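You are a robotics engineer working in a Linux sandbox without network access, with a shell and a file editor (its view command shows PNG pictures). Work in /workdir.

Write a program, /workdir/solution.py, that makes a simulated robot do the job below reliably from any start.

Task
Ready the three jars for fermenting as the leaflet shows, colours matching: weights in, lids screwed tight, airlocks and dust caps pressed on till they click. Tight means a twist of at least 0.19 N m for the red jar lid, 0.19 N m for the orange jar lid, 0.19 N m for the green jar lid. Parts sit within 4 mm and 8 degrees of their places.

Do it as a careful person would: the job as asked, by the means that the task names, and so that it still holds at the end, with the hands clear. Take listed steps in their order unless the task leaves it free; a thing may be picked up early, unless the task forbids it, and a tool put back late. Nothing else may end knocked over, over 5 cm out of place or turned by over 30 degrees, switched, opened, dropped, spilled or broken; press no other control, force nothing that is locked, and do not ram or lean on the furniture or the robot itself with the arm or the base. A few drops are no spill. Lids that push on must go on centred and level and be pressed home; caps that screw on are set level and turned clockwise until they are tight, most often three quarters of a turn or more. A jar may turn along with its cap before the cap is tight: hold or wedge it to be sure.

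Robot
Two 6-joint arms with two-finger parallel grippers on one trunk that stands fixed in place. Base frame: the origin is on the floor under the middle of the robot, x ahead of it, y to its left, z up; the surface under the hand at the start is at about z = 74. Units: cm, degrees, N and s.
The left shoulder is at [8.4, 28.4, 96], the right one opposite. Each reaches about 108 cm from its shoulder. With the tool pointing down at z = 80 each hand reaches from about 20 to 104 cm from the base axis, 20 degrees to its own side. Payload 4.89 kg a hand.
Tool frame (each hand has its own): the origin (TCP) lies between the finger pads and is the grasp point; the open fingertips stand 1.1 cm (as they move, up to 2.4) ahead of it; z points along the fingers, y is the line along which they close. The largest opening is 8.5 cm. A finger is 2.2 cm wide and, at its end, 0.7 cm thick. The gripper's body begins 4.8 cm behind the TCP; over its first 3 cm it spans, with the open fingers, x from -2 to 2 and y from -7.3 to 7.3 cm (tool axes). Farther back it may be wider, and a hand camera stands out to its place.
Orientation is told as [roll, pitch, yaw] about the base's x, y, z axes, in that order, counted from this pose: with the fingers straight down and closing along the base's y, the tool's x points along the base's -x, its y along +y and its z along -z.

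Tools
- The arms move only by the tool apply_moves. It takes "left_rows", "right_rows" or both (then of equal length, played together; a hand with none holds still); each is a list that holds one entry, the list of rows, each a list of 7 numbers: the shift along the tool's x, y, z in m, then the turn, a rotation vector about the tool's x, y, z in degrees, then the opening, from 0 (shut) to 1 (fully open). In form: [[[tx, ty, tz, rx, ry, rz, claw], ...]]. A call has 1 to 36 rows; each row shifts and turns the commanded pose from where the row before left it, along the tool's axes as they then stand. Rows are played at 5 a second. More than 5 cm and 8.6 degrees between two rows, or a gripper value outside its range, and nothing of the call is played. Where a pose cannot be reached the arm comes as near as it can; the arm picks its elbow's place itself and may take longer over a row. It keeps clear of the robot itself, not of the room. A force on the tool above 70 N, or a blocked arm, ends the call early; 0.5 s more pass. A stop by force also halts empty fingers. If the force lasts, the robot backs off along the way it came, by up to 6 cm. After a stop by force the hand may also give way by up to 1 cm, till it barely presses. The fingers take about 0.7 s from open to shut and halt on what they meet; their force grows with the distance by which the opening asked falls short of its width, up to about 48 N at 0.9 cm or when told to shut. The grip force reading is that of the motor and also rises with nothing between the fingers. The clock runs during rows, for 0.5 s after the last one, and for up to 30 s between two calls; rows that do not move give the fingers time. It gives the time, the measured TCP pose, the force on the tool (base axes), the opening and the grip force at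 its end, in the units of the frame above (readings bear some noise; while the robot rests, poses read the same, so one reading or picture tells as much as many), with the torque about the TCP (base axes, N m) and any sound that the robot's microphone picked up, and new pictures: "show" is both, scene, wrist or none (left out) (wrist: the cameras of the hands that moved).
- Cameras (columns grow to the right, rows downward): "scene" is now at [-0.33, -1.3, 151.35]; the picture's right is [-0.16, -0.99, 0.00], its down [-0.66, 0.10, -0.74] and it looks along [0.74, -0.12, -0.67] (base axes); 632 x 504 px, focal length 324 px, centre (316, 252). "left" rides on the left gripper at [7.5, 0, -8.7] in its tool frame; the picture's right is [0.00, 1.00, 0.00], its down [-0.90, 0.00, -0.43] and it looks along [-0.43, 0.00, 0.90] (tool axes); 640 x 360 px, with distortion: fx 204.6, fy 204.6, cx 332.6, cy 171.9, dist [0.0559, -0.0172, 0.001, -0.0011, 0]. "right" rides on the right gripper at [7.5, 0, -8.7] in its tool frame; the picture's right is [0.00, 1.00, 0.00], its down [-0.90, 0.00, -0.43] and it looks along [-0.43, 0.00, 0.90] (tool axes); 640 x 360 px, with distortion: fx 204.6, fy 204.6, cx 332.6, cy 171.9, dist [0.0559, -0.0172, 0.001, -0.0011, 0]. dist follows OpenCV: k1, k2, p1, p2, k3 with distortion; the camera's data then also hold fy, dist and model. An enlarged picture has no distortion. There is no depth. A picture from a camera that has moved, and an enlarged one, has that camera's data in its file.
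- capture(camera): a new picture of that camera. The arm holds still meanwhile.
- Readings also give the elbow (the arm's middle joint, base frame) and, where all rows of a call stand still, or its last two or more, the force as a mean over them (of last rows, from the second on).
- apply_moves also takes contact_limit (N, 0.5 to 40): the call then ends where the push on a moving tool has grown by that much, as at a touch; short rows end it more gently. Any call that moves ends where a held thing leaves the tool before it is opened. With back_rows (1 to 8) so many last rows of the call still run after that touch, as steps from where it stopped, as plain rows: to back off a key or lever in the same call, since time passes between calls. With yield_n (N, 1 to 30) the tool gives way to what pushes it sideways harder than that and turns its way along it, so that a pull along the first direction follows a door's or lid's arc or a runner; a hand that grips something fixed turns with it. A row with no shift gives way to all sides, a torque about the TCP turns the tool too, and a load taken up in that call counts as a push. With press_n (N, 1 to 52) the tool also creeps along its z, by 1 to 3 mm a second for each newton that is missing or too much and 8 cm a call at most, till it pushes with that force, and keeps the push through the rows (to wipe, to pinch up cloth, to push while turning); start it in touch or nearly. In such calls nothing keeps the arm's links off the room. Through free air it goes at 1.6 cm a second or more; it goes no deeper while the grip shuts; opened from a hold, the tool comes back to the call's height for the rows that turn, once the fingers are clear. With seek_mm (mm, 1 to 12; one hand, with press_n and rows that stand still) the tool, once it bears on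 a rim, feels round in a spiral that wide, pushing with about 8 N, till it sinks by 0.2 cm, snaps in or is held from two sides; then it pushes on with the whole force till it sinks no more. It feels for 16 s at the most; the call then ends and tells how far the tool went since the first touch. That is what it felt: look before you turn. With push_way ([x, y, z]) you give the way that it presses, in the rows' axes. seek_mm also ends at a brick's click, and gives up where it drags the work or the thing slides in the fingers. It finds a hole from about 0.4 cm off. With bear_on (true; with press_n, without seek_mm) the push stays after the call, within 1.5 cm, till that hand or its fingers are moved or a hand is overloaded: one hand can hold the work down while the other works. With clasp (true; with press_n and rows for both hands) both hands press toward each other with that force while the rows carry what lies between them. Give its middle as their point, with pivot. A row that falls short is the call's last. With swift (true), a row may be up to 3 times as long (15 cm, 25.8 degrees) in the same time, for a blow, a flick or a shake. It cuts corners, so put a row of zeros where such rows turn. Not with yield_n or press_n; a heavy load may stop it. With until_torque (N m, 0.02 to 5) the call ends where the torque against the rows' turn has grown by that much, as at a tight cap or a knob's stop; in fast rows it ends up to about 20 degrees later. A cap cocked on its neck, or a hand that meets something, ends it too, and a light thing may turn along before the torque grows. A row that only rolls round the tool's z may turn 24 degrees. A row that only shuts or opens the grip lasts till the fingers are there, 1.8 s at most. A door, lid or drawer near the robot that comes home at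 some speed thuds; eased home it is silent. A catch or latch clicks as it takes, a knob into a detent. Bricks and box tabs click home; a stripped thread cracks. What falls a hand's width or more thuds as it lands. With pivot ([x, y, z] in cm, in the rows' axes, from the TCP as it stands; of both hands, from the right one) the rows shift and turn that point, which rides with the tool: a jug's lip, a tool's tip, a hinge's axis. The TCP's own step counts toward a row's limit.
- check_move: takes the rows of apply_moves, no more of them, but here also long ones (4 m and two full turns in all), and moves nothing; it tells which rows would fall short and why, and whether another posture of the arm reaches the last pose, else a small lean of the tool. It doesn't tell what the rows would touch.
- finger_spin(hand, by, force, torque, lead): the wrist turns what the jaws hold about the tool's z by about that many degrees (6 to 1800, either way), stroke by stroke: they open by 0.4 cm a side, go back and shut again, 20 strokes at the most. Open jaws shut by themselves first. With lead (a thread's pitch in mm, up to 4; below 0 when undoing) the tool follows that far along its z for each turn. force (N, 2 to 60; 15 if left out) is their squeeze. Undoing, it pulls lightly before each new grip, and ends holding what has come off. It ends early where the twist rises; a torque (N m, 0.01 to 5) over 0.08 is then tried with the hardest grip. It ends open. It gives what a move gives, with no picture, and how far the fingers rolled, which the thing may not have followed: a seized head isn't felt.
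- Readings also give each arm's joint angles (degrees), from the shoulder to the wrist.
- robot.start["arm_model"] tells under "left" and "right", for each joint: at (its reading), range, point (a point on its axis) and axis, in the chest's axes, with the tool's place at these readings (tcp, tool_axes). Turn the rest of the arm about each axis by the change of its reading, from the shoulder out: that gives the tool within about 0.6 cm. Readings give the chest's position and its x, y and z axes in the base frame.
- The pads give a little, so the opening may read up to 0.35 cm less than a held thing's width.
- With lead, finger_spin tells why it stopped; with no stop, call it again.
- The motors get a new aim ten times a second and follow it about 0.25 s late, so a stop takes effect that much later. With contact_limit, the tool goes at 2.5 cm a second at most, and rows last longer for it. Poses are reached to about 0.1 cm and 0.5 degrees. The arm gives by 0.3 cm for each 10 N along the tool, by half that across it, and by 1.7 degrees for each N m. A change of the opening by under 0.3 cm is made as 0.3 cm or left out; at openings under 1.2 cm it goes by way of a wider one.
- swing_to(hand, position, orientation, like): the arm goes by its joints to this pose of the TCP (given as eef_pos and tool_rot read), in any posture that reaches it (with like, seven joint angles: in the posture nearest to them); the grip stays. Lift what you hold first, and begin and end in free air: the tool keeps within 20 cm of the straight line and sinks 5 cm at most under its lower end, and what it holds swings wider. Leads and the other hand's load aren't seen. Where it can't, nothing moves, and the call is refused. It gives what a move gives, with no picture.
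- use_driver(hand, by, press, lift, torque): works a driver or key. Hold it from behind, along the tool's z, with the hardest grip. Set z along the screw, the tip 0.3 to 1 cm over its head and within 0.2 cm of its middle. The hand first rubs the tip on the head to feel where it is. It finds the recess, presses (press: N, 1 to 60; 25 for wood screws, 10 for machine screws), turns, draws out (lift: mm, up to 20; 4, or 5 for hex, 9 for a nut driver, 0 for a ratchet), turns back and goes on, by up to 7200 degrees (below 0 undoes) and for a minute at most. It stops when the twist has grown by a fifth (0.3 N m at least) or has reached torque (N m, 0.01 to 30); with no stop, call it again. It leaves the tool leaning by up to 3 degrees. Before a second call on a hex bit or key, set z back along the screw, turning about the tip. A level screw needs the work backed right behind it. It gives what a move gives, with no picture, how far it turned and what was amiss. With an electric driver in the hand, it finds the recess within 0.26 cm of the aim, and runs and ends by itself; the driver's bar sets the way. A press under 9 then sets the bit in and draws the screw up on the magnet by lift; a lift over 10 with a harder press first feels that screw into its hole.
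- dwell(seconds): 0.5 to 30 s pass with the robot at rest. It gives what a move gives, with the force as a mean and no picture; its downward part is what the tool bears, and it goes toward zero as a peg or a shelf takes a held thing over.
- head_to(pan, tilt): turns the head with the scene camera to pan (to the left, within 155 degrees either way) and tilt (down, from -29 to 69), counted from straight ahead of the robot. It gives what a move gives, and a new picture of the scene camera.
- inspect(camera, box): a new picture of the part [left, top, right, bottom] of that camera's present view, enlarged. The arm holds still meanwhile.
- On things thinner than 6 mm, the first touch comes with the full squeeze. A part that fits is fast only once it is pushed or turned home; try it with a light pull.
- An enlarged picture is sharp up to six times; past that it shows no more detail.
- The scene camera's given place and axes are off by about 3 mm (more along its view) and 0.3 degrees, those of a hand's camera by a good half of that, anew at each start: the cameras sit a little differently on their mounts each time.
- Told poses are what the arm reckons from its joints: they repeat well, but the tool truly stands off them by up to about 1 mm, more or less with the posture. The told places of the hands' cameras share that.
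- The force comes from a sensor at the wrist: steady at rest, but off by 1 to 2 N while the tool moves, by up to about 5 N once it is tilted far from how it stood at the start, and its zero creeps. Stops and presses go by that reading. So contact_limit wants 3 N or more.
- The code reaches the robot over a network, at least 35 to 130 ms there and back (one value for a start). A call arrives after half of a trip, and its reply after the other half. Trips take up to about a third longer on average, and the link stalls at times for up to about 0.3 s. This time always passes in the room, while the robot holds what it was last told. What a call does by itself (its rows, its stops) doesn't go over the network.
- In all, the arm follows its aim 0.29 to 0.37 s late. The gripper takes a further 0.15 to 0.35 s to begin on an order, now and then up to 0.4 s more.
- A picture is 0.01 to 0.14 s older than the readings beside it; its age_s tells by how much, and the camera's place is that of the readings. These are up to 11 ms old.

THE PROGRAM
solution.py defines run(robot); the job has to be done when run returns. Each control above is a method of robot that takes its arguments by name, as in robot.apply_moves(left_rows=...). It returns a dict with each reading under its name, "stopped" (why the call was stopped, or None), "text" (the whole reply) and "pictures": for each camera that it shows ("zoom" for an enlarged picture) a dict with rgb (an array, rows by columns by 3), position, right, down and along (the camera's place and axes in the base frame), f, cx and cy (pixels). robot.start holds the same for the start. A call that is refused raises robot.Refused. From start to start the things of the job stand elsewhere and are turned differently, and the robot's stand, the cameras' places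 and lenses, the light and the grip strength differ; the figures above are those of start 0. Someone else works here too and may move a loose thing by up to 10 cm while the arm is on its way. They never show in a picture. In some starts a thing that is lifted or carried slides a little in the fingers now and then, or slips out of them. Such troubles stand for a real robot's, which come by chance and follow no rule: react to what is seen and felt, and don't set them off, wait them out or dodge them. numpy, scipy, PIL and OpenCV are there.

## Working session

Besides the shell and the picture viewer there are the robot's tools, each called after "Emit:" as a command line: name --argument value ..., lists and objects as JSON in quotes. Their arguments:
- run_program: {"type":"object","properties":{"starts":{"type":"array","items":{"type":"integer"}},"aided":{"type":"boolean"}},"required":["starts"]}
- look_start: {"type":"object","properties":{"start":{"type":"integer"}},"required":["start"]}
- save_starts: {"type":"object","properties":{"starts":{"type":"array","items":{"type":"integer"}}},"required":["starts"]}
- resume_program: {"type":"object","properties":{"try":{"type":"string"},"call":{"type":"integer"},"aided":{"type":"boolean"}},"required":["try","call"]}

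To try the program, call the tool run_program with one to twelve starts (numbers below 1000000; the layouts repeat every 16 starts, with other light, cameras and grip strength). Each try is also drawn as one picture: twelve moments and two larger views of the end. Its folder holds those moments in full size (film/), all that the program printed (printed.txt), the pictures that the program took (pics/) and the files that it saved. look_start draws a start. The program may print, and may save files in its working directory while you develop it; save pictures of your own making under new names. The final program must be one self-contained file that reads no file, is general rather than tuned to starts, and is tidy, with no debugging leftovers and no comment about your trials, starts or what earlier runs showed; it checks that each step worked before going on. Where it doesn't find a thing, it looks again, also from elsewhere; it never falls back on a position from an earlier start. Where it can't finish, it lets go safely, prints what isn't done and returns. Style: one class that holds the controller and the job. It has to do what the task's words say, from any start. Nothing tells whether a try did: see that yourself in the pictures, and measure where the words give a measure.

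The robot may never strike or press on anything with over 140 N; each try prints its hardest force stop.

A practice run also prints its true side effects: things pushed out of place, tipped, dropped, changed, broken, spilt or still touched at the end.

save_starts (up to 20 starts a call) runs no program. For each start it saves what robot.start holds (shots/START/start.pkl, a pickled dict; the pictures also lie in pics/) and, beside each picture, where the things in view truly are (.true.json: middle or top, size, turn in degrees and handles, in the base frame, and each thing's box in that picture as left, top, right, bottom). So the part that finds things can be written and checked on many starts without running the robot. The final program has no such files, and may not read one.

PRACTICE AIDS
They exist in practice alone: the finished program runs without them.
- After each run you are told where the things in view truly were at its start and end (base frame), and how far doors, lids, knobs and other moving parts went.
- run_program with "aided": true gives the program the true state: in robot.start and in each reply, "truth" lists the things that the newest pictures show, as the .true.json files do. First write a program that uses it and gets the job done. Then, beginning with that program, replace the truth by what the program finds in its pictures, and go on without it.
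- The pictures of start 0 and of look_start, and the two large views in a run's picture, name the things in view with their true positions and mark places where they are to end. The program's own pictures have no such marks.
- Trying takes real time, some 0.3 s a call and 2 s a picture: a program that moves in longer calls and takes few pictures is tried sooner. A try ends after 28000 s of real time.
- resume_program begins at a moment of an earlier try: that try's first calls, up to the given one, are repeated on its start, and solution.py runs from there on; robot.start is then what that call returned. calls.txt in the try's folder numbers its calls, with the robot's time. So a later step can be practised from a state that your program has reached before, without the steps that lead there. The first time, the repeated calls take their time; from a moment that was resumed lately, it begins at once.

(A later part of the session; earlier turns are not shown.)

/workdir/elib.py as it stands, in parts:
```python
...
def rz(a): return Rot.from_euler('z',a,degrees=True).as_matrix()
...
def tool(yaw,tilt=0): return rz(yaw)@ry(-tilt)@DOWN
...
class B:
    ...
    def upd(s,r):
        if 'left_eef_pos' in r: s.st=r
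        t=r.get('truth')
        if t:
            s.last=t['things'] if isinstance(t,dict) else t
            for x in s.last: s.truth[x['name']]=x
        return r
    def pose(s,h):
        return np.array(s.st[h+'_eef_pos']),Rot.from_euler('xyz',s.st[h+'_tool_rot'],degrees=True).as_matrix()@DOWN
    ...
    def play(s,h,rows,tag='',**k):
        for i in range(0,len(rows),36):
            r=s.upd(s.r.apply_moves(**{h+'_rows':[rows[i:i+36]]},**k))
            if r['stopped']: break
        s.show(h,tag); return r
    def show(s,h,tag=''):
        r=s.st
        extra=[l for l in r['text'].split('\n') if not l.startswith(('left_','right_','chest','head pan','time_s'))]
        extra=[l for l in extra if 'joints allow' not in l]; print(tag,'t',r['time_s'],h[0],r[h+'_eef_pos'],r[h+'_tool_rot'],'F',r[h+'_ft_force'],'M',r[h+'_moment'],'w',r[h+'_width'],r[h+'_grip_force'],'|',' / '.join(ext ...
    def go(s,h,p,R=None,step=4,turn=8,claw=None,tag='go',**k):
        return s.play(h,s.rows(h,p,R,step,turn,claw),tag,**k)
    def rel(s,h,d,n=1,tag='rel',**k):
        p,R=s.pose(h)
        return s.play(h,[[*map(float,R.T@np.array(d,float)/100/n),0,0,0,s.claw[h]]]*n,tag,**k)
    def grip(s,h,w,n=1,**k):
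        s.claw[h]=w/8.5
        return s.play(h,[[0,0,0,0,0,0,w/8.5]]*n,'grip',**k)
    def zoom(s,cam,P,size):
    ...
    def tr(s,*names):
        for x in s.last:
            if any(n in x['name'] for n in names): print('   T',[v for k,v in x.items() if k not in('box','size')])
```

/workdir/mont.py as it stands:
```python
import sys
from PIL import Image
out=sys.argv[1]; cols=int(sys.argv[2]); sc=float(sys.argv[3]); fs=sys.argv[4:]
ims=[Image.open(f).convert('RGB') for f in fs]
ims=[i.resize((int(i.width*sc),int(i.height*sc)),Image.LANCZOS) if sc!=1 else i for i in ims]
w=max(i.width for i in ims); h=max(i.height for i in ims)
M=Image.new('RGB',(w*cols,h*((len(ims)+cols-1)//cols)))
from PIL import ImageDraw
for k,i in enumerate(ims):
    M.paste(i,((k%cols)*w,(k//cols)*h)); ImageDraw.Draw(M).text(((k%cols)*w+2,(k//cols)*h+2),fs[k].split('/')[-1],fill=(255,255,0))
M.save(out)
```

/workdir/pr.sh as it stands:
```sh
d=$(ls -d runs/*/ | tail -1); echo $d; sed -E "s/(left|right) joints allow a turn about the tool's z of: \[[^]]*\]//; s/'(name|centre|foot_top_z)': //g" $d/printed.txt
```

Emit:
resume_program --try "004_start0" --call 51 --aided true

```text
start 0: the program ran to its end; ended at 232 s after 73 calls; force stops 0; side effects: none; picture: runs/005_start0/film.png
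truly, at the start (base frame, cm): jar holder middle [80.0, -9.7, 75.4], turned 6.0 degrees; radish jar middle [105.0, 14.6, 79.2], turned -58.0 degrees; pickling weight middle [70.2, 7.5, 75.1], turned -159.0 degrees; carrot jar middle [83.2, 24.8, 79.2], turned -118.0 degrees; pickling weight middle [91.8, 12.2, 75.1], turned -121.0 degrees; bean jar middle [68.3, 18.0, 79.2], turned 80.0 degrees; pickling weight middle [69.8, 31.4, 75.1], turned -76.0 degrees; red jar lid middle [71.0, -54.6, 74.9], turned 180.0 degrees; red airlock middle [74.7, -23.5, 75.6], turned 126.0 degrees; red dust cap middle [101.2, 6.1, 74.7], turned -79.0 degrees; orange jar lid middle [74.5, -42.5, 74.9], turned -17.0 degrees; orange airlock middle [89.3, -59.1, 75.6], turned -64.0 degrees; orange dust cap middle [86.6, 1.4, 74.7], turned 50.0 degrees; green jar lid middle [67.6, -33.1, 74.9], turned 126.0 degrees; green airlock middle [93.0, -22.0, 75.6], turned -109.0 degrees; green dust cap middle [76.9, -31.8, 74.7], turned -9.0 degrees
truly, at the end (base frame, cm): jar holder middle [80.0, -9.7, 75.4], turned 6.0 degrees; radish jar middle [105.0, 14.6, 79.2], turned -58.0 degrees; pickling weight middle [80.3, -9.7, 83.5], turned -104.0 degrees; carrot jar middle [80.1, -9.6, 80.0], turned -62.0 degrees; pickling weight middle [91.8, 12.2, 75.1], turned -121.0 degrees; bean jar middle [68.3, 18.0, 79.2], turned 80.0 degrees; pickling weight middle [69.8, 31.4, 75.1], turned -76.0 degrees; red airlock middle [67.7, -22.3, 75.6], turned 34.0 degrees; red dust cap middle [101.2, 6.1, 74.7], turned -79.0 degrees; orange jar lid middle [80.1, -9.6, 85.0], turned -15.0 degrees; orange airlock middle [89.3, -59.1, 75.6], turned -64.0 degrees; orange dust cap middle [86.6, 1.4, 74.7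], turned 50.0 degrees; green jar lid middle [67.6, -33.1, 74.9], turned 126.0 degrees; green airlock middle [93.0, -22.0, 75.6], turned -109.0 degrees; green dust cap middle [79.9, -9.7, 86.3], turned -8.0 degrees; fermenting set leaflet middle [113.5, -22.5, 87.3], turned -85.0 degrees
] F [-0.9, -1.4, 0.4] M [0.06, -0.1, -0.05] w 5.52 0.0 | 
   T ['red airlock', [67.7, -22.3, 75.6], 34.0, 90, [73.3, 77.9]]
go t 207.2 r [76.95, -31.81, 95.04] [0.0, 0.2, -0.3] F [0.1, -0.1, -0.6] M [0.0, 0.03, 0.02] w 6.04 0.0 | 
go t 210.0 r [76.95, -31.79, 76.68] [-0.1, -0.1, 0.2] F [-0.8, -0.3, -0.6] M [0.02, -0.1, 0.02] w 6.04 0.0 | 
grip t 212.2 r [76.94, -31.8, 76.67] [-0.1, -0.1, 0.2] F [-0.7, -0.7, -0.3] M [0.06, -0.08, 0.02] w 3.88 46.6 | 
rel t 214.0 r [76.94, -31.8, 96.63] [-0.1, -0.1, 0.2] F [0.1, -0.9, -0.5] M [0.1, 0.02, 0.01] w 3.88 46.7 | 
go t 216.0 r [79.88, -9.78, 97.04] [-0.1, -0.1, 0.2] F [-1.0, -1.0, -1.1] M [0.14, -0.14, 0.02] w 3.88 47.2 | 
go t 217.0 r [79.89, -9.75, 95.31] [-0.1, -0.1, 0.2] F [-0.1, -0.4, -0.4] M [0.04, -0.02, 0.02] w 3.88 46.5 | 
   T ['red airlock', [67.7, -22.3, 75.6], 34.0, 90, [73.3, 77.9]]
   T ['green dust cap', [79.8, -9.7, 93.4], -8.0, 0, [92.7, 94.1]]
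rel t 220.3 r [79.91, -9.78, 92.86] [-0.1, -0.1, 0.2] F [-0.4, -0.6, 0.1] M [0.06, -0.06, 0.03] w 3.88 46.6 | 
   T ['red airlock', [67.7, -22.3, 75.6], 34.0, 90, [73.3, 77.9]]
   T ['green dust cap', [79.9, -9.7, 90.9], -8.0, 0, [90.2, 91.6]]
press8 t 222.2 r [79.9, -9.78, 91.18] [-0.1, -0.1, 0.2] F [0.1, -0.5, -0.3] M [0.05, 0.03, 0.01] w 3.88 46.4 | 
   T ['red airlock', [67.7, -22.3, 75.6], 34.0, 90, [73.3, 77.9]]
   T ['green dust cap', [79.8, -9.8, 89.2], -8.0, 0, [88.5, 89.9]]
press15 t 224.1 r [79.9, -9.8, 88.27] [-0.1, -0.1, 0.2] F [-0.9, -0.6, 2.5] M [0.05, -0.04, 0.01] w 3.88 46.3 | 
   T ['red airlock', [67.7, -22.3, 75.6], 34.0, 90, [73.3, 77.9]]
   T ['green dust cap', [79.8, -9.8, 86.3], -8.0, 0, [85.6, 87.0]]
press25 t 226.0 r [79.93, -9.77, 88.26] [-0.1, -0.2, -0.2] F [-4.1, -2.8, 25.3] M [-0.02, 0.0, 0.06] w 3.88 47.3 | 
   T ['red airlock', [67.7, -22.3, 75.6], 34.0, 90, [73.3, 77.9]]
   T ['green dust cap', [79.9, -9.7, 86.3], -9.0, 0, [85.6, 87.0]]
press35 t 227.9 r [79.98, -9.74, 87.89] [0.0, -0.4, -0.1] F [-3.5, -3.0, 32.6] M [-0.07, 0.11, -0.05] w 3.88 46.3 | 
   T ['red airlock', [67.7, -22.3, 75.6], 34.0, 90, [73.3, 77.9]]
   T ['green dust cap', [79.9, -9.7, 86.3], -9.0, 0, [85.6, 87.0]]
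grip t 230.4 r [79.99, -9.76, 87.9] [0.0, -0.4, 0.0] F [0.2, -0.6, 0.0] M [0.07, 0.03, 0.03] w 6.08 0.1 | 
rel t 231.7 r [79.94, -9.76, 91.06] [0.1, 0.0, 0.0] F [-0.3, -0.7, -0.7] M [0.09, -0.03, 0.0] w 6.08 0.0 | 
   T ['red airlock', [67.7, -22.3, 75.6], 34.0, 90, [73.3, 77.9]]
   T ['green dust cap', [79.9, -9.7, 86.3], -8.0, 0, [85.6, 87.0]]
```

```bash
cd /workdir; sh pr.sh | grep -v '^go.*| $'
```

```text
runs/005_start0/
grip t 137.5 r [79.91, -9.81, 86.42] [0.0, 0.2, 89.9] F [-0.4, -0.2, -0.4] M [0.04, -0.05, 0.01] w 5.8 47.1 | 
turn8 t 139.8 r [79.93, -9.8, 86.41] [-0.1, 0.2, 75.2] F [0.1, -1.3, 7.1] M [0.02, 0.07, 0.11] w 5.8 47.7 | 
   T ['carrot jar', [79.9, -9.8, 80.0], -2.0, 0, [74.8, 85.3]]
   T ['orange jar lid', [79.9, -9.8, 85.0], 59.0, 0, [84.0, 85.9]]
turn15 t 142.3 r [79.99, -9.79, 86.4] [0.0, -0.1, 60.2] F [-1.1, 0.6, 14.1] M [0.1, 0.11, 0.17] w 5.8 47.7 | 
   T ['carrot jar', [80.0, -9.8, 80.0], -12.0, 0, [74.8, 85.3]]
   T ['orange jar lid', [80.0, -9.8, 85.0], 44.0, 0, [84.0, 85.9]]
turn15 t 144.8 r [80.01, -9.71, 86.4] [0.0, 0.0, 45.3] F [-0.2, -0.1, 15.5] M [0.22, -0.01, 0.22] w 5.8 47.3 | 
   T ['carrot jar', [80.0, -9.7, 80.0], -27.0, 0, [74.8, 85.3]]
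   T ['orange jar lid', [80.0, -9.7, 85.0], 29.0, 0, [84.0, 85.9]]
turn25 t 147.3 r [80.1, -9.69, 86.34] [-0.2, -0.4, 30.4] F [-1.2, -0.1, 24.9] M [0.13, -0.03, 0.31] w 5.8 47.1 | 
   T ['carrot jar', [80.1, -9.7, 80.0], -34.0, 0, [74.8, 85.3]]
   T ['orange jar lid', [80.1, -9.7, 85.0], 14.0, 0, [84.0, 85.9]]
turn25 t 149.8 r [80.08, -9.65, 86.32] [-0.2, -0.6, 15.4] F [0.6, -0.6, 24.0] M [0.23, -0.01, 0.29] w 5.8 48.2 | 
   T ['carrot jar', [80.0, -9.6, 80.0], -48.0, 0, [74.8, 85.3]]
   T ['orange jar lid', [80.0, -9.6, 85.0], -1.0, 0, [84.0, 85.9]]
turn25 t 152.2 r [80.05, -9.74, 86.26] [0.1, -0.6, 0.6] F [-0.5, -1.1, 25.7] M [0.04, -0.01, 0.32] w 5.8 47.4 | 
   T ['carrot jar', [80.0, -9.7, 80.0], -62.0, 0, [74.8, 85.3]]
   T ['orange jar lid', [80.0, -9.7, 85.0], -16.0, 0, [84.0, 85.9]]
grip t 154.6 r [80.06, -9.74, 86.27] [0.1, -0.6, 0.4] F [-0.5, -0.4, -0.6] M [0.04, -0.07, 0.02] w 7.56 0.1 | 
rel t 155.9 r [80.04, -9.79, 92.84] [-0.3, -0.1, -0.1] F [-0.4, -0.2, -0.3] M [0.01, -0.04, 0.0] w 7.56 0.1 | 
   T ['carrot jar', [80.0, -9.7, 80.0], -62.0, 0, [74.8, 85.3]]
   T ['orange jar lid', [80.0, -9.7, 85.0], -16.0, 0, [84.0, 85.9]]
grip t 166.3 r [74.6, -23.55, 76.79] [-0.2, 0.2, -54.0] F [-0.4, -0.6, 0.1] M [0.08, -0.06, 0.01] w 0.0 38.5 | 
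rel t 167.5 r [74.61, -23.48, 81.81] [-0.2, 0.2, -54.0] F [-0.2, -1.0, -0.5] M [0.14, -0.03, 0.0] w 0.0 38.5 | 
grip t 173.4 r [75.02, -41.96, 76.88] [-0.1, -0.1, 0.2] F [-0.5, -0.7, -0.2] M [0.08, -0.07, 0.03] w 5.52 0.1 | 
rel t 174.6 r [74.97, -41.95, 82.86] [-0.1, -0.2, 0.2] F [-0.7, -0.6, -0.9] M [0.08, -0.09, 0.01] w 5.52 0.1 | 
   T ['red airlock', [67.2, -19.5, 75.6], -141.0, 90, [73.9, 77.3]]
go t 179.3 r [63.98, -19.45, 78.16] [0.2, -40.1, -0.1] F [-1.3, 0.5, 2.4] M [0.12, -0.02, 0.08] w 5.52 0.7 | stopped in row 6 (right hand): the force on the tool changed by as much as was asked; the commanded pose now lies on the row's line, as far along as the tool got
grip t 181.1 r [63.9, -19.52, 78.23] [0.2, -40.2, -0.1] F [-2.0, 0.3, 4.7] M [0.02, 0.08, 0.03] w 0.0 38.0 | 
rel t 182.4 r [63.98, -19.47, 85.45] [0.2, -40.1, -0.1] F [-0.3, -0.1, 1.0] M [0.04, 0.06, 0.03] w 0.0 35.9 | stopped in row 3 (right hand): the held thing left the tool; the commanded pose is now the measured one
   T ['red airlock', [67.7, -22.3, 75.6], 34.0, 90, [73.3, 77.9]]
   T ['orange jar lid', [80.0, -9.7, 85.0], -16.0, 0, [84.0, 85.9]]
rel t 191.6 r [79.86, -12.43, 91.39] [0.2, 50.0, -90.0] F [-0.8, -0.8, 0.9] M [-0.04, -0.09, -0.03] w 0.0 36.2 | 
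   T ['red airlock', [67.7, -22.3, 75.6], 34.0, 90, [73.3, 77.9]]
press8 t 193.5 r [79.84, -12.38, 90.03] [0.1, 50.0, -90.0] F [-1.3, -1.0, 0.8] M [-0.01, -0.13, -0.08] w 0.0 36.1 | 
   T ['red airlock', [67.7, -22.3, 75.6], 34.0, 90, [73.3, 77.9]]
press15 t 195.4 r [79.88, -12.46, 87.93] [0.5, 50.5, -89.7] F [-4.2, -2.2, 15.6] M [0.13, -0.02, 0.02] w 0.0 37.6 | 
   T ['red airlock', [67.7, -22.3, 75.6], 34.0, 90, [73.3, 77.9]]
press25 t 197.3 r [79.89, -12.49, 87.9] [0.7, 50.8, -89.4] F [-5.0, -2.9, 23.8] M [0.2, 0.0, 0.06] w 0.0 37.3 | 
   T ['red airlock', [67.7, -22.3, 75.6], 34.0, 90, [73.3, 77.9]]
press35 t 199.2 r [79.92, -12.53, 87.86] [0.8, 51.2, -89.3] F [-6.9, -4.0, 34.5] M [0.35, 0.01, 0.02] w 0.0 37.9 | 
   T ['red airlock', [67.7, -22.3, 75.6], 34.0, 90, [73.3, 77.9]]
grip t 202.4 r [80.0, -12.56, 87.98] [0.8, 51.4, -89.3] F [-1.1, -1.6, 0.6] M [0.06, -0.12, -0.06] w 5.52 0.0 | 
rel t 203.7 r [79.85, -18.43, 91.53] [0.2, 50.3, -89.7] F [-0.9, -1.4, 0.4] M [0.06, -0.1, -0.05] w 5.52 0.0 | 
   T ['red airlock', [67.7, -22.3, 75.6], 34.0, 90, [73.3, 77.9]]
grip t 212.2 r [76.94, -31.8, 76.67] [-0.1, -0.1, 0.2] F [-0.7, -0.7, -0.3] M [0.06, -0.08, 0.02] w 3.88 46.6 | 
rel t 214.0 r [76.94, -31.8, 96.63] [-0.1, -0.1, 0.2] F [0.1, -0.9, -0.5] M [0.1, 0.02, 0.01] w 3.88 46.7 | 
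   T ['red airlock', [67.7, -22.3, 75.6], 34.0, 90, [73.3, 77.9]]
   T ['green dust cap', [79.8, -9.7, 93.4], -8.0, 0, [92.7, 94.1]]
rel t 220.3 r [79.91, -9.78, 92.86] [-0.1, -0.1, 0.2] F [-0.4, -0.6, 0.1] M [0.06, -0.06, 0.03] w 3.88 46.6 | 
   T ['red airlock', [67.7, -22.3, 75.6], 34.0, 90, [73.3, 77.9]]
   T ['green dust cap', [79.9, -9.7, 90.9], -8.0, 0, [90.2, 91.6]]
press8 t 222.2 r [79.9, -9.78, 91.18] [-0.1, -0.1, 0.2] F [0.1, -0.5, -0.3] M [0.05, 0.03, 0.01] w 3.88 46.4 | 
   T ['red airlock', [67.7, -22.3, 75.6], 34.0, 90, [73.3, 77.9]]
   T ['green dust cap', [79.8, -9.8, 89.2], -8.0, 0, [88.5, 89.9]]
press15 t 224.1 r [79.9, -9.8, 88.27] [-0.1, -0.1, 0.2] F [-0.9, -0.6, 2.5] M [0.05, -0.04, 0.01] w 3.88 46.3 | 
   T ['red airlock', [67.7, -22.3, 75.6], 34.0, 90, [73.3, 77.9]]
   T ['green dust cap', [79.8, -9.8, 86.3], -8.0, 0, [85.6, 87.0]]
press25 t 226.0 r [79.93, -9.77, 88.26] [-0.1, -0.2, -0.2] F [-4.1, -2.8, 25.3] M [-0.02, 0.0, 0.06] w 3.88 47.3 | 
   T ['red airlock', [67.7, -22.3, 75.6], 34.0, 90, [73.3, 77.9]]
   T ['green dust cap', [79.9, -9.7, 86.3], -9.0, 0, [85.6, 87.0]]
press35 t 227.9 r [79.98, -9.74, 87.89] [0.0, -0.4, -0.1] F [-3.5, -3.0, 32.6] M [-0.07, 0.11, -0.05] w 3.88 46.3 | 
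   T ['red airlock', [67.7, -22.3, 75.6], 34.0, 90, [73.3, 77.9]]
   T ['green dust cap', [79.9, -9.7, 86.3], -9.0, 0, [85.6, 87.0]]
grip t 230.4 r [79.99, -9.76, 87.9] [0.0, -0.4, 0.0] F [0.2, -0.6, 0.0] M [0.07, 0.03, 0.03] w 6.08 0.1 | 
rel t 231.7 r [79.94, -9.76, 91.06] [0.1, 0.0, 0.0] F [-0.3, -0.7, -0.7] M [0.09, -0.03, 0.0] w 6.08 0.0 | 
   T ['red airlock', [67.7, -22.3, 75.6], 34.0, 90, [73.3, 77.9]]
   T ['green dust cap', [79.9, -9.7, 86.3], -8.0, 0, [85.6, 87.0]]
```

View /workdir/runs/005_start0/film.png

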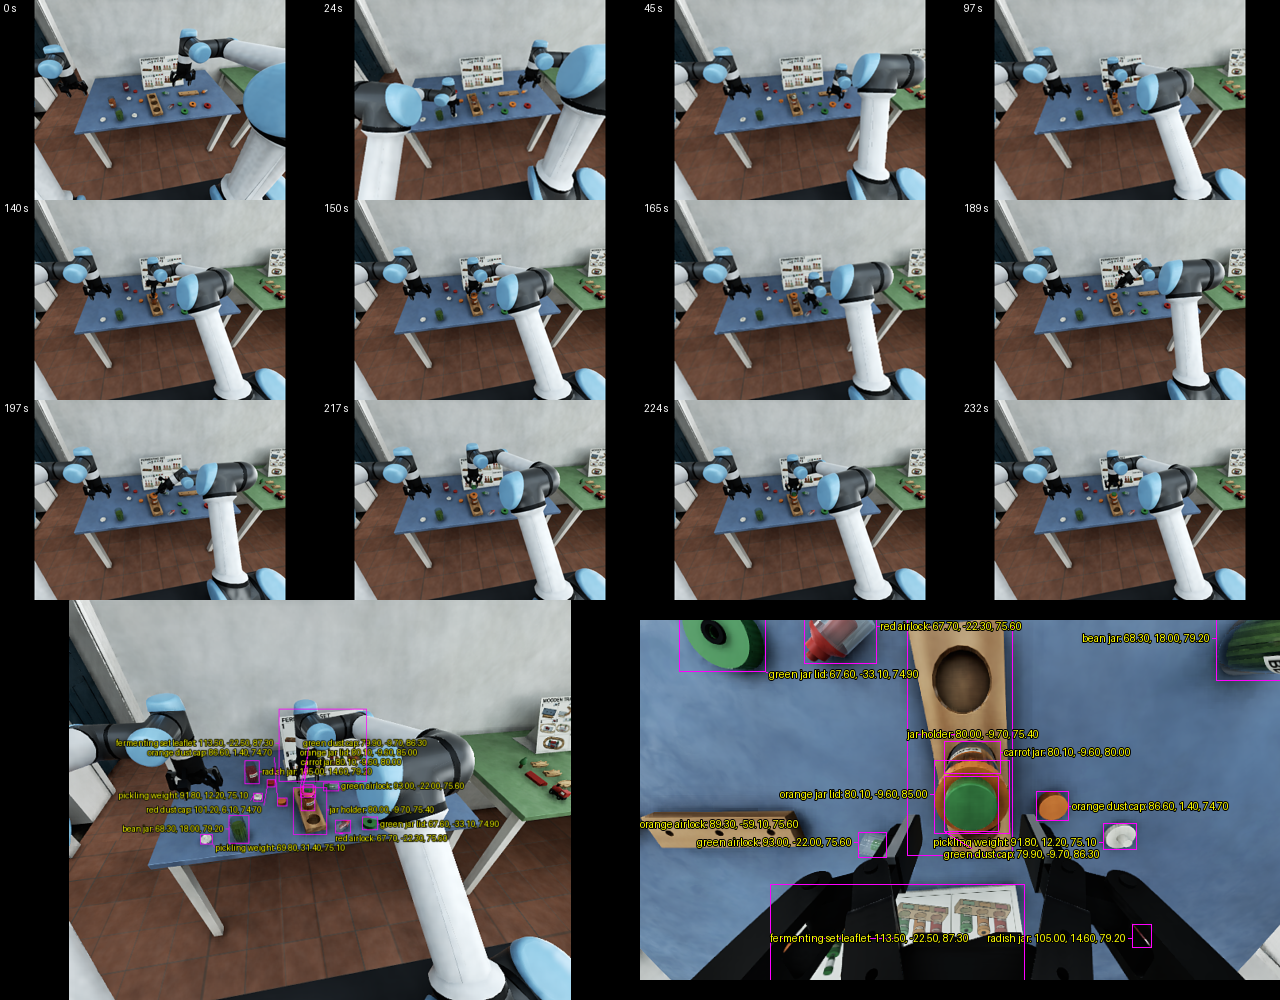

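```bash
cd /workdir; sh pr.sh | grep -E '^go t 1(5[6-9]|6)'; sed -n 50,85p runs/005_start0/calls.txt | tr '\n' ';'
```

```text
go t 157.6 r [73.32, -21.76, 94.75] [0.4, 0.3, -0.1] F [-0.2, -0.7, -0.4] M [0.1, -0.01, 0.03] w 5.56 0.0 | 
go t 160.2 r [73.49, -21.65, 94.76] [-0.1, -40.1, -53.9] F [-0.7, 0.1, 0.4] M [0.05, -0.05, 0.05] w 5.56 0.1 | 
go t 162.2 r [74.73, -23.59, 91.62] [0.3, -0.3, -54.0] F [-0.2, -0.8, -0.6] M [0.1, 0.0, 0.01] w 5.56 0.0 | 
go t 164.5 r [74.59, -23.55, 76.79] [-0.2, 0.2, -54.0] F [-0.4, -0.5, 0.0] M [0.06, -0.05, 0.01] w 5.56 0.1 | 
go t 169.7 r [74.99, -42.04, 81.99] [0.0, 0.2, -0.3] F [-0.3, -0.5, -0.5] M [0.06, -0.03, 0.01] w 0.0 38.8 | 
50 127.8 s finger_spin;51 128.0 s capture;52 131.7 s apply_moves;53 135.2 s apply_moves;54 137.5 s apply_moves;55 139.8 s apply_moves;56 139.9 s capture;57 142.3 s apply_moves;58 142.4 s capture;59 144.8 s apply_moves;60 144.9 s capture;61 147.3 s apply_moves;62 147.4 s capture;63 149.8 s apply_moves;64 149.8 s capture;65 152.2 s apply_moves;66 152.3 s capture;67 154.6 s apply_moves;68 155.9 s apply_moves;69 156.0 s capture;70 157.6 s apply_moves;71 160.2 s apply_moves;72 162.2 s apply_moves;73 164.5 s apply_moves;74 166.3 s apply_moves;75 167.5 s apply_moves;76 169.7 s apply_moves;77 171.6 s apply_moves;78 173.4 s apply_moves;79 174.6 s apply_moves;80 174.7 s capture;81 176.9 s apply_moves;82 179.3 s apply_moves;83 181.1 s apply_moves;84 182.4 s apply_moves;85 182.5 s capture;
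```

```bash
cd /workdir
cat > e4.py <<'E'
def run(robot):
    b=B(robot)
    def tt(*n): b.upd(robot.capture(camera='right')); b.tr(*n)
    L,R='left','right'
    A=np.array([74.7,-23.5,75.6]); u=rz(126)@[1,0,0]
    tt('red air')
    b.go(R,A+[0,0,18],tool(-54),claw=5.5); tt('red air')
    for z in (12,8,5):
        b.go(R,A+[0,0,z],tool(-54)); tt('red air')
    A=np.array(b.truth['red airlock']['centre']); yw=b.truth['red airlock']['yaw']-180
    b.go(R,A+[0,0,6],tool(yw)); tt('red air'); b.go(R,A+[0,0,1.2],tool(yw),step=2); b.grip(R,0); b.rel(R,[0,0,5],2); 
    b.go(R,[75,-42,82],tool(0)); b.go(R,[75,-42,76.8],tool(0),step=1); b.grip(R,5.5); b.rel(R,[0,0,6],2); tt('red air'); robot.dwell(seconds=3); tt('red air')
    A=np.array(b.truth['red airlock']['centre']); u=np.array([-1,0,0])
    Rg=tool(0,40); g=A+u*1.2-Rg[:,2]*1.2
    b.go(R,g-Rg[:,2]*5,Rg); b.go(R,g,Rg,step=1,contact_limit=6); b.grip(R,0)
    p,Rg=b.pose(R); tip=Rg.T@(A-u*3.45-p); tip[1]=0
    b.rel(R,[0,0,16],5); tt('red air')
    Rp=tool(-90,-50)
    b.go(R,np.array([79.9,-20,90])-Rp@tip,Rp); b.go(R,np.array([80,-9.7,88])-Rp@tip,Rp); b.go(R,np.array([80,-9.7,86.6])-Rp@tip,Rp); tt('red air','orange jar'); b.zoom(R,[79.9,-9.8,87],8)
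    b.rel(R,[0,0,-2],10,contact_limit=5); tt('red air')
    for pn in (8,15,25,35):
        b.play(R,[[0,0,0,0,0,0,0]]*5,'press%d'%pn,press_n=pn,push_way=list(map(float,Rp.T@[0,0,-1]))); tt('red air')
    b.grip(R,5.5); b.rel(R,-Rp[:,2]*8,3); tt('red air')
    b.go(R,[76.9,-31.8,95],tool(0),claw=6); b.go(R,[76.9,-31.8,76.6],tool(0),step=2); b.grip(R,0); b.rel(R,[0,0,20],5)
    b.go(R,[80,-9.7,97],tool(0)); b.go(R,[80,-9.7,95.3],tool(0)); tt('red air','green dust'); b.zoom(R,[79.9,-9.8,92],8)
    b.rel(R,[0,0,-2.4],12,contact_limit=5); tt('red air','green dust')
    for pn in (8,15,25,35):
        b.play(R,[[0,0,0,0,0,0,0]]*5,'press%d'%pn,press_n=pn); tt('red air','green dust')
    b.grip(R,6); b.rel(R,[0,0,5],2); tt('red air','green dust')
E
cat elib.py e4.py > solution.py
```

```text
(no output)
```

Emit:
resume_program --try "005_start0" --call 69 --aided true

```text
start 0: the program ran to its end; ended at 239 s after 65 calls; force stops 1, the hardest at 86 N; side effects: none; picture: runs/006_start0/film.png
truly, at the start (base frame, cm): jar holder middle [80.0, -9.7, 75.4], turned 6.0 degrees; radish jar middle [105.0, 14.6, 79.2], turned -58.0 degrees; pickling weight middle [70.2, 7.5, 75.1], turned -159.0 degrees; carrot jar middle [83.2, 24.8, 79.2], turned -118.0 degrees; pickling weight middle [91.8, 12.2, 75.1], turned -121.0 degrees; bean jar middle [68.3, 18.0, 79.2], turned 80.0 degrees; pickling weight middle [69.8, 31.4, 75.1], turned -76.0 degrees; red jar lid middle [71.0, -54.6, 74.9], turned 180.0 degrees; red airlock middle [74.7, -23.5, 75.6], turned 126.0 degrees; red dust cap middle [101.2, 6.1, 74.7], turned -79.0 degrees; orange jar lid middle [74.5, -42.5, 74.9], turned -17.0 degrees; orange airlock middle [89.3, -59.1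, 75.6], turned -64.0 degrees; orange dust cap middle [86.6, 1.4, 74.7], turned 50.0 degrees; green jar lid middle [67.6, -33.1, 74.9], turned 126.0 degrees; green airlock middle [93.0, -22.0, 75.6], turned -109.0 degrees; green dust cap middle [76.9, -31.8, 74.7], turned -9.0 degrees
truly, at the end (base frame, cm): jar holder middle [80.0, -9.7, 75.4], turned 6.0 degrees; radish jar middle [105.0, 14.6, 79.2], turned -58.0 degrees; pickling weight middle [80.3, -9.7, 83.5], turned -104.0 degrees; carrot jar middle [80.1, -9.7, 80.0], turned -62.0 degrees; pickling weight middle [91.8, 12.2, 75.1], turned -121.0 degrees; bean jar middle [68.3, 18.0, 79.2], turned 80.0 degrees; pickling weight middle [69.8, 31.4, 75.1], turned -76.0 degrees; red airlock middle [68.4, -21.3, 75.6], turned -146.0 degrees; red dust cap middle [101.2, 6.1, 74.7], turned -79.0 degrees; orange jar lid middle [80.1, -9.7, 85.0], turned -15.0 degrees; orange airlock middle [89.3, -59.1, 75.6], turned -64.0 degrees; orange dust cap middle [86.6, 1.4, 74.7], turned 50.0 degrees; green jar lid middle [67.6, -33.1, 74.9], turned 126.0 degrees; green airlock middle [93.0, -22.0, 75.6], turned -109.0 degrees; green dust cap middle [80.1, -9.7, 86.3], turned -8.0 degrees; fermenting set leaflet middle [113.5, -22.5, 87.3], turned -85.0 degrees
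 0.4] M [0.07, -0.02, 0.02] w 3.88 47.9 | stops so far: 1, the hardest at 86 N
rel t 221.5 r [76.94, -31.74, 96.56] [0.1, 0.0, 0.1] F [-0.5, -1.1, -0.6] M [0.13, -0.05, 0.01] w 3.88 47.9 | stops so far: 1, the hardest at 86 N
go t 223.5 r [79.92, -9.65, 96.91] [-0.2, 0.0, 0.1] F [-0.5, -0.7, -0.5] M [0.1, -0.07, 0.01] w 3.88 47.4 | stops so far: 1, the hardest at 86 N
go t 224.5 r [80.03, -9.71, 95.36] [-0.2, 0.0, 0.0] F [-0.5, -0.8, 0.2] M [0.1, -0.05, 0.02] w 3.88 48.1 | stops so far: 1, the hardest at 86 N
   T ['red airlock', [68.4, -21.3, 75.6], -146.0, 90, [73.8, 77.4]]
   T ['green dust cap', [79.9, -9.7, 93.5], -9.0, 0, [92.8, 94.2]]
rel t 227.9 r [80.02, -9.7, 92.94] [-0.2, -0.1, 0.0] F [-0.7, -0.8, -0.2] M [0.1, -0.09, 0.02] w 3.88 47.2 | stops so far: 1, the hardest at 86 N
   T ['red airlock', [68.4, -21.3, 75.6], -146.0, 90, [73.8, 77.4]]
   T ['green dust cap', [79.9, -9.7, 91.1], -9.0, 0, [90.3, 91.8]]
press8 t 229.8 r [80.08, -9.71, 91.22] [-0.2, 0.0, 0.0] F [-0.5, -1.2, -0.2] M [0.14, -0.07, 0.02] w 3.88 48.0 | stops so far: 1, the hardest at 86 N
   T ['red airlock', [68.4, -21.3, 75.6], -146.0, 90, [73.8, 77.4]]
   T ['green dust cap', [80.0, -9.7, 89.3], -9.0, 0, [88.6, 90.1]]
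press15 t 231.7 r [80.07, -9.73, 88.27] [-0.2, -0.1, 0.0] F [-0.7, -0.5, -0.2] M [0.07, -0.09, 0.03] w 3.88 47.6 | stops so far: 1, the hardest at 86 N
   T ['red airlock', [68.4, -21.3, 75.6], -146.0, 90, [73.8, 77.4]]
   T ['green dust cap', [80.0, -9.7, 86.4], -9.0, 0, [85.7, 87.1]]
press25 t 233.5 r [80.13, -9.71, 88.16] [0.0, -0.4, 0.0] F [-5.5, -1.6, 25.0] M [0.17, 0.06, 0.02] w 3.88 48.1 | stops so far: 1, the hardest at 86 N
   T ['red airlock', [68.4, -21.3, 75.6], -146.0, 90, [73.8, 77.4]]
   T ['green dust cap', [80.0, -9.7, 86.3], -8.0, 0, [85.6, 87.0]]
press35 t 235.4 r [80.17, -9.71, 87.89] [0.0, -0.7, -0.1] F [-4.5, -3.1, 34.1] M [0.02, 0.12, -0.01] w 3.88 47.7 | stops so far: 1, the hardest at 86 N
   T ['red airlock', [68.4, -21.3, 75.6], -146.0, 90, [73.8, 77.4]]
   T ['green dust cap', [80.0, -9.7, 86.3], -8.0, 0, [85.6, 87.0]]
grip t 237.7 r [80.21, -9.73, 87.91] [0.0, -0.7, -0.1] F [-0.1, -0.7, 0.2] M [0.08, 0.0, 0.02] w 6.08 0.0 | stops so far: 1, the hardest at 86 N
rel t 238.9 r [80.12, -9.7, 90.98] [0.1, -0.2, -0.1] F [-0.5, -0.7, -0.6] M [0.09, -0.06, 0.0] w 6.08 0.0 | stops so far: 1, the hardest at 86 N
   T ['red airlock', [68.4, -21.3, 75.6], -146.0, 90, [73.8, 77.4]]
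   T ['green dust cap', [80.1, -9.7, 86.3], -8.0, 0, [85.6, 87.0]]
```

```bash
cd /workdir; sh pr.sh | cut -c1-250 | head -62
```

```text
runs/006_start0/
   T ['red airlock', [74.7, -23.5, 75.6], 126.0, 90, [74.0, 77.2]]
go t 158.3 r [74.69, -23.46, 93.58] [-0.1, 0.1, -54.0] F [-0.2, -0.3, -0.7] M [0.04, 0.0, 0.01] w 5.56 0.0 | 
   T ['red airlock', [74.7, -23.5, 75.6], 126.0, 90, [74.0, 77.2]]
go t 159.6 r [74.69, -23.46, 87.63] [-0.2, 0.0, -54.0] F [0.0, -0.6, -0.3] M [0.09, 0.0, 0.02] w 5.56 0.0 | 
   T ['red airlock', [74.7, -23.5, 75.6], 126.0, 90, [74.0, 77.2]]
go t 160.9 r [74.63, -23.49, 83.6] [0.2, 0.4, -54.0] F [-0.3, -0.9, 0.1] M [0.13, -0.03, 0.02] w 5.56 0.0 | 
   T ['red airlock', [74.7, -23.5, 75.6], 126.0, 90, [74.0, 77.2]]
go t 162.0 r [74.75, -23.48, 80.56] [-0.2, 0.0, -54.0] F [0.1, -0.6, -0.3] M [0.08, 0.03, 0.02] w 5.56 0.1 | 
   T ['red airlock', [67.5, -19.7, 75.6], 39.0, 90, [73.7, 77.5]]
go t 165.1 r [67.54, -19.73, 81.51] [0.4, 0.1, -141.1] F [0.1, -0.4, -0.2] M [0.06, 0.02, 0.01] w 5.56 0.0 | 
   T ['red airlock', [67.2, -19.5, 75.6], -141.0, 90, [73.9, 77.3]]
go t 166.7 r [67.22, -18.97, 78.53] [-2.6, 0.5, -140.9] F [-14.1, 14.2, 38.9] M [1.08, 0.93, -0.08] w 6.12 21.2 | 
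grip t 168.1 r [67.7, -19.28, 79.54] [-1.8, 0.3, -140.9] F [0.8, -2.8, 4.2] M [-0.12, -0.18, 0.03] w 0.0 35.8 | stops so far: 1, the hardest at 86 N / stopped in row 1 (right hand): the force on the tool passed its limit at 86 N (the readings are fro
rel t 169.2 r [67.62, -19.23, 84.43] [-1.8, 0.6, -141.0] F [-0.6, -0.5, -0.6] M [0.07, -0.06, 0.0] w 0.0 36.5 | stops so far: 1, the hardest at 86 N
go t 173.6 r [75.01, -42.01, 82.02] [0.0, 0.0, 0.2] F [0.1, -0.2, -0.7] M [0.03, 0.04, 0.02] w 0.0 36.0 | stops so far: 1, the hardest at 86 N
go t 175.6 r [75.02, -42.03, 76.84] [0.0, 0.1, -0.3] F [-0.3, -0.5, -0.5] M [0.07, -0.03, 0.03] w 0.0 36.2 | stops so far: 1, the hardest at 86 N
grip t 177.4 r [75.01, -42.03, 76.83] [0.0, 0.1, -0.3] F [-0.5, -0.7, -0.7] M [0.1, -0.06, 0.02] w 5.56 0.2 | stops so far: 1, the hardest at 86 N
rel t 178.6 r [74.98, -42.03, 82.78] [0.0, 0.1, -0.3] F [-0.2, -0.8, -0.3] M [0.11, -0.01, -0.01] w 5.56 0.1 | stops so far: 1, the hardest at 86 N
   T ['red airlock', [67.1, -19.2, 75.6], -141.0, 90, [73.8, 77.4]]
   T ['red airlock', [67.1, -19.2, 75.6], -141.0, 90, [73.8, 77.4]]
go t 184.7 r [61.84, -19.24, 80.4] [-0.1, -40.1, 0.0] F [-0.4, -0.7, 0.9] M [0.09, 0.03, 0.09] w 5.56 0.1 | stops so far: 1, the hardest at 86 N
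go t 187.0 r [63.8, -19.15, 78.1] [0.2, -40.2, 0.0] F [-1.4, -0.1, 1.2] M [0.04, -0.04, 0.04] w 5.56 0.1 | stops so far: 1, the hardest at 86 N / stopped in row 5 (right hand): the force on the tool changed by as much as was asked; the commanded pose
grip t 188.8 r [63.72, -19.12, 78.28] [0.2, -40.4, 0.0] F [-3.1, 0.4, 6.4] M [0.1, -0.07, 0.09] w 0.0 37.8 | stops so far: 1, the hardest at 86 N
rel t 190.0 r [63.78, -19.16, 85.38] [0.2, -40.2, 0.0] F [-0.8, 0.0, 0.7] M [0.02, -0.02, 0.01] w 0.0 33.0 | stops so far: 1, the hardest at 86 N / stopped in row 3 (right hand): the held thing left the tool; the commanded pose is now the measured on
   T ['red airlock', [68.4, -21.3, 75.6], -146.0, 90, [73.8, 77.4]]
go t 194.1 r [79.89, -22.69, 96.87] [-0.1, 50.0, -90.0] F [-1.5, -1.2, 0.3] M [0.05, -0.17, -0.12] w 0.0 33.7 | stops so far: 1, the hardest at 86 N
go t 195.4 r [80.0, -12.44, 94.76] [-0.2, 50.0, -90.1] F [-0.8, -1.3, 0.3] M [0.07, -0.1, -0.04] w 0.0 33.4 | stops so far: 1, the hardest at 86 N
go t 196.4 r [80.0, -12.46, 93.39] [-0.1, 50.1, -90.1] F [-0.8, -1.2, 0.3] M [0.05, -0.09, -0.03] w 0.0 32.8 | stops so far: 1, the hardest at 86 N
   T ['red airlock', [68.4, -21.3, 75.6], -146.0, 90, [73.8, 77.4]]
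   T ['orange jar lid', [80.0, -9.7, 85.0], -16.0, 0, [84.0, 85.9]]
rel t 199.4 r [80.01, -12.37, 91.43] [-0.1, 50.0, -90.0] F [-1.3, -1.1, 0.7] M [-0.01, -0.14, -0.09] w 0.0 33.9 | stops so far: 1, the hardest at 86 N
   T ['red airlock', [68.4, -21.3, 75.6], -146.0, 90, [73.8, 77.4]]
press8 t 201.3 r [80.02, -12.38, 89.97] [-0.1, 50.1, -90.1] F [-0.9, -1.0, 0.7] M [-0.01, -0.11, -0.05] w 0.0 32.8 | stops so far: 1, the hardest at 86 N
   T ['red airlock', [68.4, -21.3, 75.6], -146.0, 90, [73.8, 77.4]]
press15 t 203.2 r [80.04, -12.43, 87.91] [0.2, 50.6, -89.7] F [-4.1, -2.4, 17.4] M [0.16, -0.03, 0.0] w 0.0 37.7 | stops so far: 1, the hardest at 86 N
   T ['red airlock', [68.4, -21.3, 75.6], -146.0, 90, [73.8, 77.4]]
press25 t 205.0 r [80.07, -12.5, 87.91] [0.5, 50.9, -89.5] F [-4.6, -1.0, 24.0] M [0.36, -0.06, -0.05] w 0.0 38.0 | stops so far: 1, the hardest at 86 N
   T ['red airlock', [68.4, -21.3, 75.6], -146.0, 90, [73.8, 77.4]]
press35 t 206.9 r [80.09, -12.52, 87.88] [0.8, 51.1, -89.2] F [-6.7, -3.4, 34.0] M [0.43, -0.01, -0.01] w 0.0 38.0 | stops so far: 1, the hardest at 86 N
   T ['red airlock', [68.4, -21.3, 75.6], -146.0, 90, [73.8, 77.4]]
grip t 209.9 r [80.16, -12.55, 87.98] [0.8, 51.4, -89.2] F [-0.8, -1.1, 0.5] M [0.02, -0.08, -0.04] w 5.52 0.0 | stops so far: 1, the hardest at 86 N
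rel t 211.5 r [80.04, -18.41, 91.56] [0.5, 49.9, -90.0] F [-1.2, -0.9, 0.7] M [-0.02, -0.12, -0.07] w 5.52 0.1 | stops so far: 1, the hardest at 86 N
   T ['red airlock', [68.4, -21.3, 75.6], -146.0, 90, [73.8, 77.4]]
go t 214.9 r [76.92, -31.88, 94.97] [0.2, 0.3, 0.1] F [-0.4, -0.6, -0.6] M [0.06, -0.03, 0.01] w 6.0 0.2 | stops so far: 1, the hardest at 86 N
go t 217.7 r [77.01, -31.81, 76.58] [0.0, 0.0, 0.1] F [-0.2, -0.7, -0.1] M [0.09, -0.02, 0.02] w 6.0 0.1 | stops so far: 1, the hardest at 86 N
grip t 219.8 r [77.0, -31.8, 76.57] [0.1, 0.0, 0.1] F [-0.3, -0.6, 0.4] M [0.07, -0.02, 0.02] w 3.88 47.9 | stops so far: 1, the hardest at 86 N
rel t 221.5 r [76.94, -31.74, 96.56] [0.1, 0.0, 0.1] F [-0.5, -1.1, -0.6] M [0.13, -0.05, 0.01] w 3.88 47.9 | stops so far: 1, the hardest at 86 N
go t 223.5 r [79.92, -9.65, 96.91] [-0.2, 0.0, 0.1] F [-0.5, -0.7, -0.5] M [0.1, -0.07, 0.01] w 3.88 47.4 | stops so far: 1, the hardest at 86 N
go t 224.5 r [80.03, -9.71, 95.36] [-0.2, 0.0, 0.0] F [-0.5, -0.8, 0.2] M [0.1, -0.05, 0.02] w 3.88 48.1 | stops so far: 1, the hardest at 86 N
   T ['red airlock', [68.4, -21.3, 75.6], -146.0, 90, [73.8, 77.4]]
   T ['green dust cap', [79.9, -9.7, 93.5], -9.0, 0, [92.8, 94.2]]
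rel t 227.9 r [80.02, -9.7, 92.94] [-0.2, -0.1, 0.0] F [-0.7, -0.8, -0.2] M [0.1, -0.09, 0.02] w 3.88 47.2 | stops so far: 1, the hardest at 86 N
   T ['red airlock', [68.4, -21.3, 75.6], -146.0, 90, [73.8, 77.4]]
   T ['green dust cap', [79.9, -9.7, 91.1], -9.0, 0, [90.3, 91.8]]
press8 t 229.8 r [80.08, -9.71, 91.22] [-0.2, 0.0, 0.0] F [-0.5, -1.2, -0.2] M [0.14, -0.07, 0.02] w 3.88 48.0 | stops so far: 1, the hardest at 86 N
   T ['red airlock', [68.4, -21.3, 75.6], -146.0, 90, [73.8, 77.4]]
   T ['green dust cap', [80.0, -9.7, 89.3], -9.0, 0, [88.6, 90.1]]
press15 t 231.7 r [80.07, -9.73, 88.27] [-0.2, -0.1, 0.0] F [-0.7, -0.5, -0.2] M [0.07, -0.09, 0.03] w 3.88 47.6 | stops so far: 1, the hardest at 86 N
   T ['red airlock', [68.4, -21.3, 75.6], -146.0, 90, [73.8, 77.4]]
   T ['green dust cap', [80.0, -9.7, 86.4], -9.0, 0, [85.7, 87.1]]
press25 t 233.5 r [80.13, -9.71, 88.16] [0.0, -0.4, 0.0] F [-5.5, -1.6, 25.0] M [0.17, 0.06, 0.02] w 3.88 48.1 | stops so far: 1, the hardest at 86 N
```

```bash
cd /workdir
python3 - <<'E'
s=open('elib.py').read()
s=s.replace("DOWN=","_f=open('log.txt','w')\ndef print(*a): _f.write(' '.join(map(str,a))+'\\n'); _f.flush()\nDOWN=",1).replace("'joints allow' not in l","'joints allow' not in l and 'stops so far' not in l").replace("[:330]","[:150]")
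open('elib.py','w').write(s)
E
cat > pr.sh <<'E'
d=$(ls -d runs/*/ | tail -1); echo $d; cat $d/printed.txt; cat $(find $d -name log.txt)
E
cat > e5.py <<'E'
def run(robot):
    b=B(robot)
    def tt(*n): b.upd(robot.capture(camera='right')); b.tr(*n)
    L,R='left','right'
    b.go(R,[66,-19,88],tool(-51)); robot.dwell(seconds=10); tt('red air')
    A=np.array(b.truth['red airlock']['centre']); u=rz(129)@[1,0,0]
    Rg=tool(-51,40); g=A+u*1.2-Rg[:,2]*1.2
    b.go(R,g-Rg[:,2]*7,Rg); tt('red air'); b.go(R,g,Rg,step=1,contact_limit=6); b.grip(R,0)
    if b.st['right_width']<2: return
    p,Rg=b.pose(R); tip=Rg.T@(A-u*3.45-p); tip[1]=0
    b.rel(R,[0,0,16],5); tt('red air')
    Rp=tool(-90,-50)
    b.go(R,np.array([79.9,-20,90])-Rp@tip,Rp); b.go(R,np.array([80,-9.7,88])-Rp@tip,Rp); b.go(R,np.array([80,-9.7,86.6])-Rp@tip,Rp); tt('red air','orange jar'); b.zoom(R,[79.9,-9.8,88],10)
    b.rel(R,[0,0,-2],10,contact_limit=5); tt('red air')
    for pn in (8,15,25,35):
        b.play(R,[[0,0,0,0,0,0,0]]*5,'press%d'%pn,press_n=pn,push_way=list(map(float,Rp.T@[0,0,-1]))); tt('red air')
    b.grip(R,5.5); b.rel(R,-Rp[:,2]*8,3); tt('red air')
    b.go(R,[76.9,-31.8,95],tool(0),claw=6); b.go(R,[76.9,-31.8,76.6],tool(0),step=2); b.grip(R,0); b.rel(R,[0,0,20],5)
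    b.go(R,[80,-9.7,97],tool(0)); b.go(R,[80,-9.7,95.3],tool(0)); tt('red air','green dust'); b.zoom(R,[79.9,-9.8,91],10)
    b.rel(R,[0,0,-2.4],12,contact_limit=5); tt('red air','green dust')
    for pn in (8,15,25,35):
        b.play(R,[[0,0,0,0,0,0,0]]*5,'press%d'%pn,press_n=pn); tt('red air','green dust')
    b.grip(R,6); b.rel(R,[0,0,5],2); tt('red air','green dust')
E
cat elib.py e5.py > solution.py; sed -n 76,80p runs/006_start0/calls.txt
```

```text
76 161.0 s capture
77 162.0 s apply_moves
78 162.1 s capture
79 165.1 s apply_moves
80 165.2 s capture
```

Emit:
resume_program --try "006_start0" --call 78 --aided true

```text
start 0: the program ran to its end; ended at 181 s after 7 calls; force stops 0; side effects: pickle lock radish is still touched; picture: runs/007_start0/film.png
truly, at the start (base frame, cm): jar holder middle [80.0, -9.7, 75.4], turned 6.0 degrees; radish jar middle [105.0, 14.6, 79.2], turned -58.0 degrees; pickling weight middle [70.2, 7.5, 75.1], turned -159.0 degrees; carrot jar middle [83.2, 24.8, 79.2], turned -118.0 degrees; pickling weight middle [91.8, 12.2, 75.1], turned -121.0 degrees; bean jar middle [68.3, 18.0, 79.2], turned 80.0 degrees; pickling weight middle [69.8, 31.4, 75.1], turned -76.0 degrees; red jar lid middle [71.0, -54.6, 74.9], turned 180.0 degrees; red airlock middle [74.7, -23.5, 75.6], turned 126.0 degrees; red dust cap middle [101.2, 6.1, 74.7], turned -79.0 degrees; orange jar lid middle [74.5, -42.5, 74.9], turned -17.0 degrees; orange airlock middle [89.3, -59.1, 75.6], turned -64.0 degrees; orange dust cap middle [86.6, 1.4, 74.7], turned 50.0 degrees; green jar lid middle [67.6, -33.1, 74.9], turned 126.0 degrees; green airlock middle [93.0, -22.0, 75.6], turned -109.0 degrees; green dust cap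 middle [76.9, -31.8, 74.7], turned -9.0 degrees
truly, at the end (base frame, cm): jar holder middle [80.0, -9.7, 75.4], turned 6.0 degrees; radish jar middle [105.0, 14.6, 79.2], turned -58.0 degrees; pickling weight middle [80.2, -9.7, 83.5], turned -104.0 degrees; carrot jar middle [80.0, -9.7, 80.0], turned -62.0 degrees; pickling weight middle [91.8, 12.2, 75.1], turned -121.0 degrees; bean jar middle [68.3, 18.0, 79.2], turned 80.0 degrees; pickling weight middle [69.8, 31.4, 75.1], turned -76.0 degrees; red jar lid middle [71.0, -54.6, 74.9], turned 180.0 degrees; red airlock middle [67.5, -19.7, 75.6], turned -142.0 degrees; red dust cap middle [101.2, 6.1, 74.7], turned -79.0 degrees; orange jar lid middle [80.0, -9.7, 85.0], turned -16.0 degrees; orange dust cap middle [86.6, 1.4, 74.7], turned 50.0 degrees; green jar lid middle [67.6, -33.1, 74.9], turned 126.0 degrees; green airlock middle [93.0, -22.0, 75.6], turned -109.0 degrees; green dust cap middle [76.9, -31.8, 74.7], turned -9.0 degrees; airlock block middle [90.0, -44.0, 74.8], turned -90.0 degrees
```

```bash
cd /workdir; sh pr.sh | cut -c1-250 | head -70
```

```text
runs/007_start0/
go t 163.6 r [66.01, -19.01, 87.95] [0.2, -0.2, -51.0] F [0.0, -0.6, -0.3] M [0.08, 0.01, 0.01] w 5.56 0.0 | 
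   T ['red airlock', [67.2, -19.5, 75.6], -141.0, 90, [73.9, 77.3]]
go t 176.1 r [63.08, -14.43, 81.89] [0.0, -39.8, -51.1] F [-0.7, 0.5, 0.5] M [0.01, -0.04, 0.04] w 5.56 0.1 | 
   T ['red airlock', [67.2, -19.5, 75.6], -141.0, 90, [73.9, 77.3]]
go t 178.9 r [64.78, -16.53, 79.02] [0.2, -40.0, -51.3] F [-0.5, -1.1, 3.4] M [0.02, -0.09, -0.04] w 5.56 0.0 | stopped in row 6 (right hand): the force on the tool changed by as much as was asked; the commanded pose now lies on the row's line, as fa
grip t 180.9 r [64.65, -16.23, 79.31] [0.2, -40.2, -51.1] F [-4.8, 4.5, 8.6] M [0.04, -0.07, 0.08] w 0.0 38.0 | 
```

```bash
cd /workdir; ls runs/007_start0/pics/*.png | tail -3; python3 mont.py v/a.png 2 1 $(ls runs/007_start0/pics/*right.png | tail -2)
```

```text
runs/007_start0/pics/098_right.png
runs/007_start0/pics/102_right.png
runs/007_start0/pics/104_right.png
```

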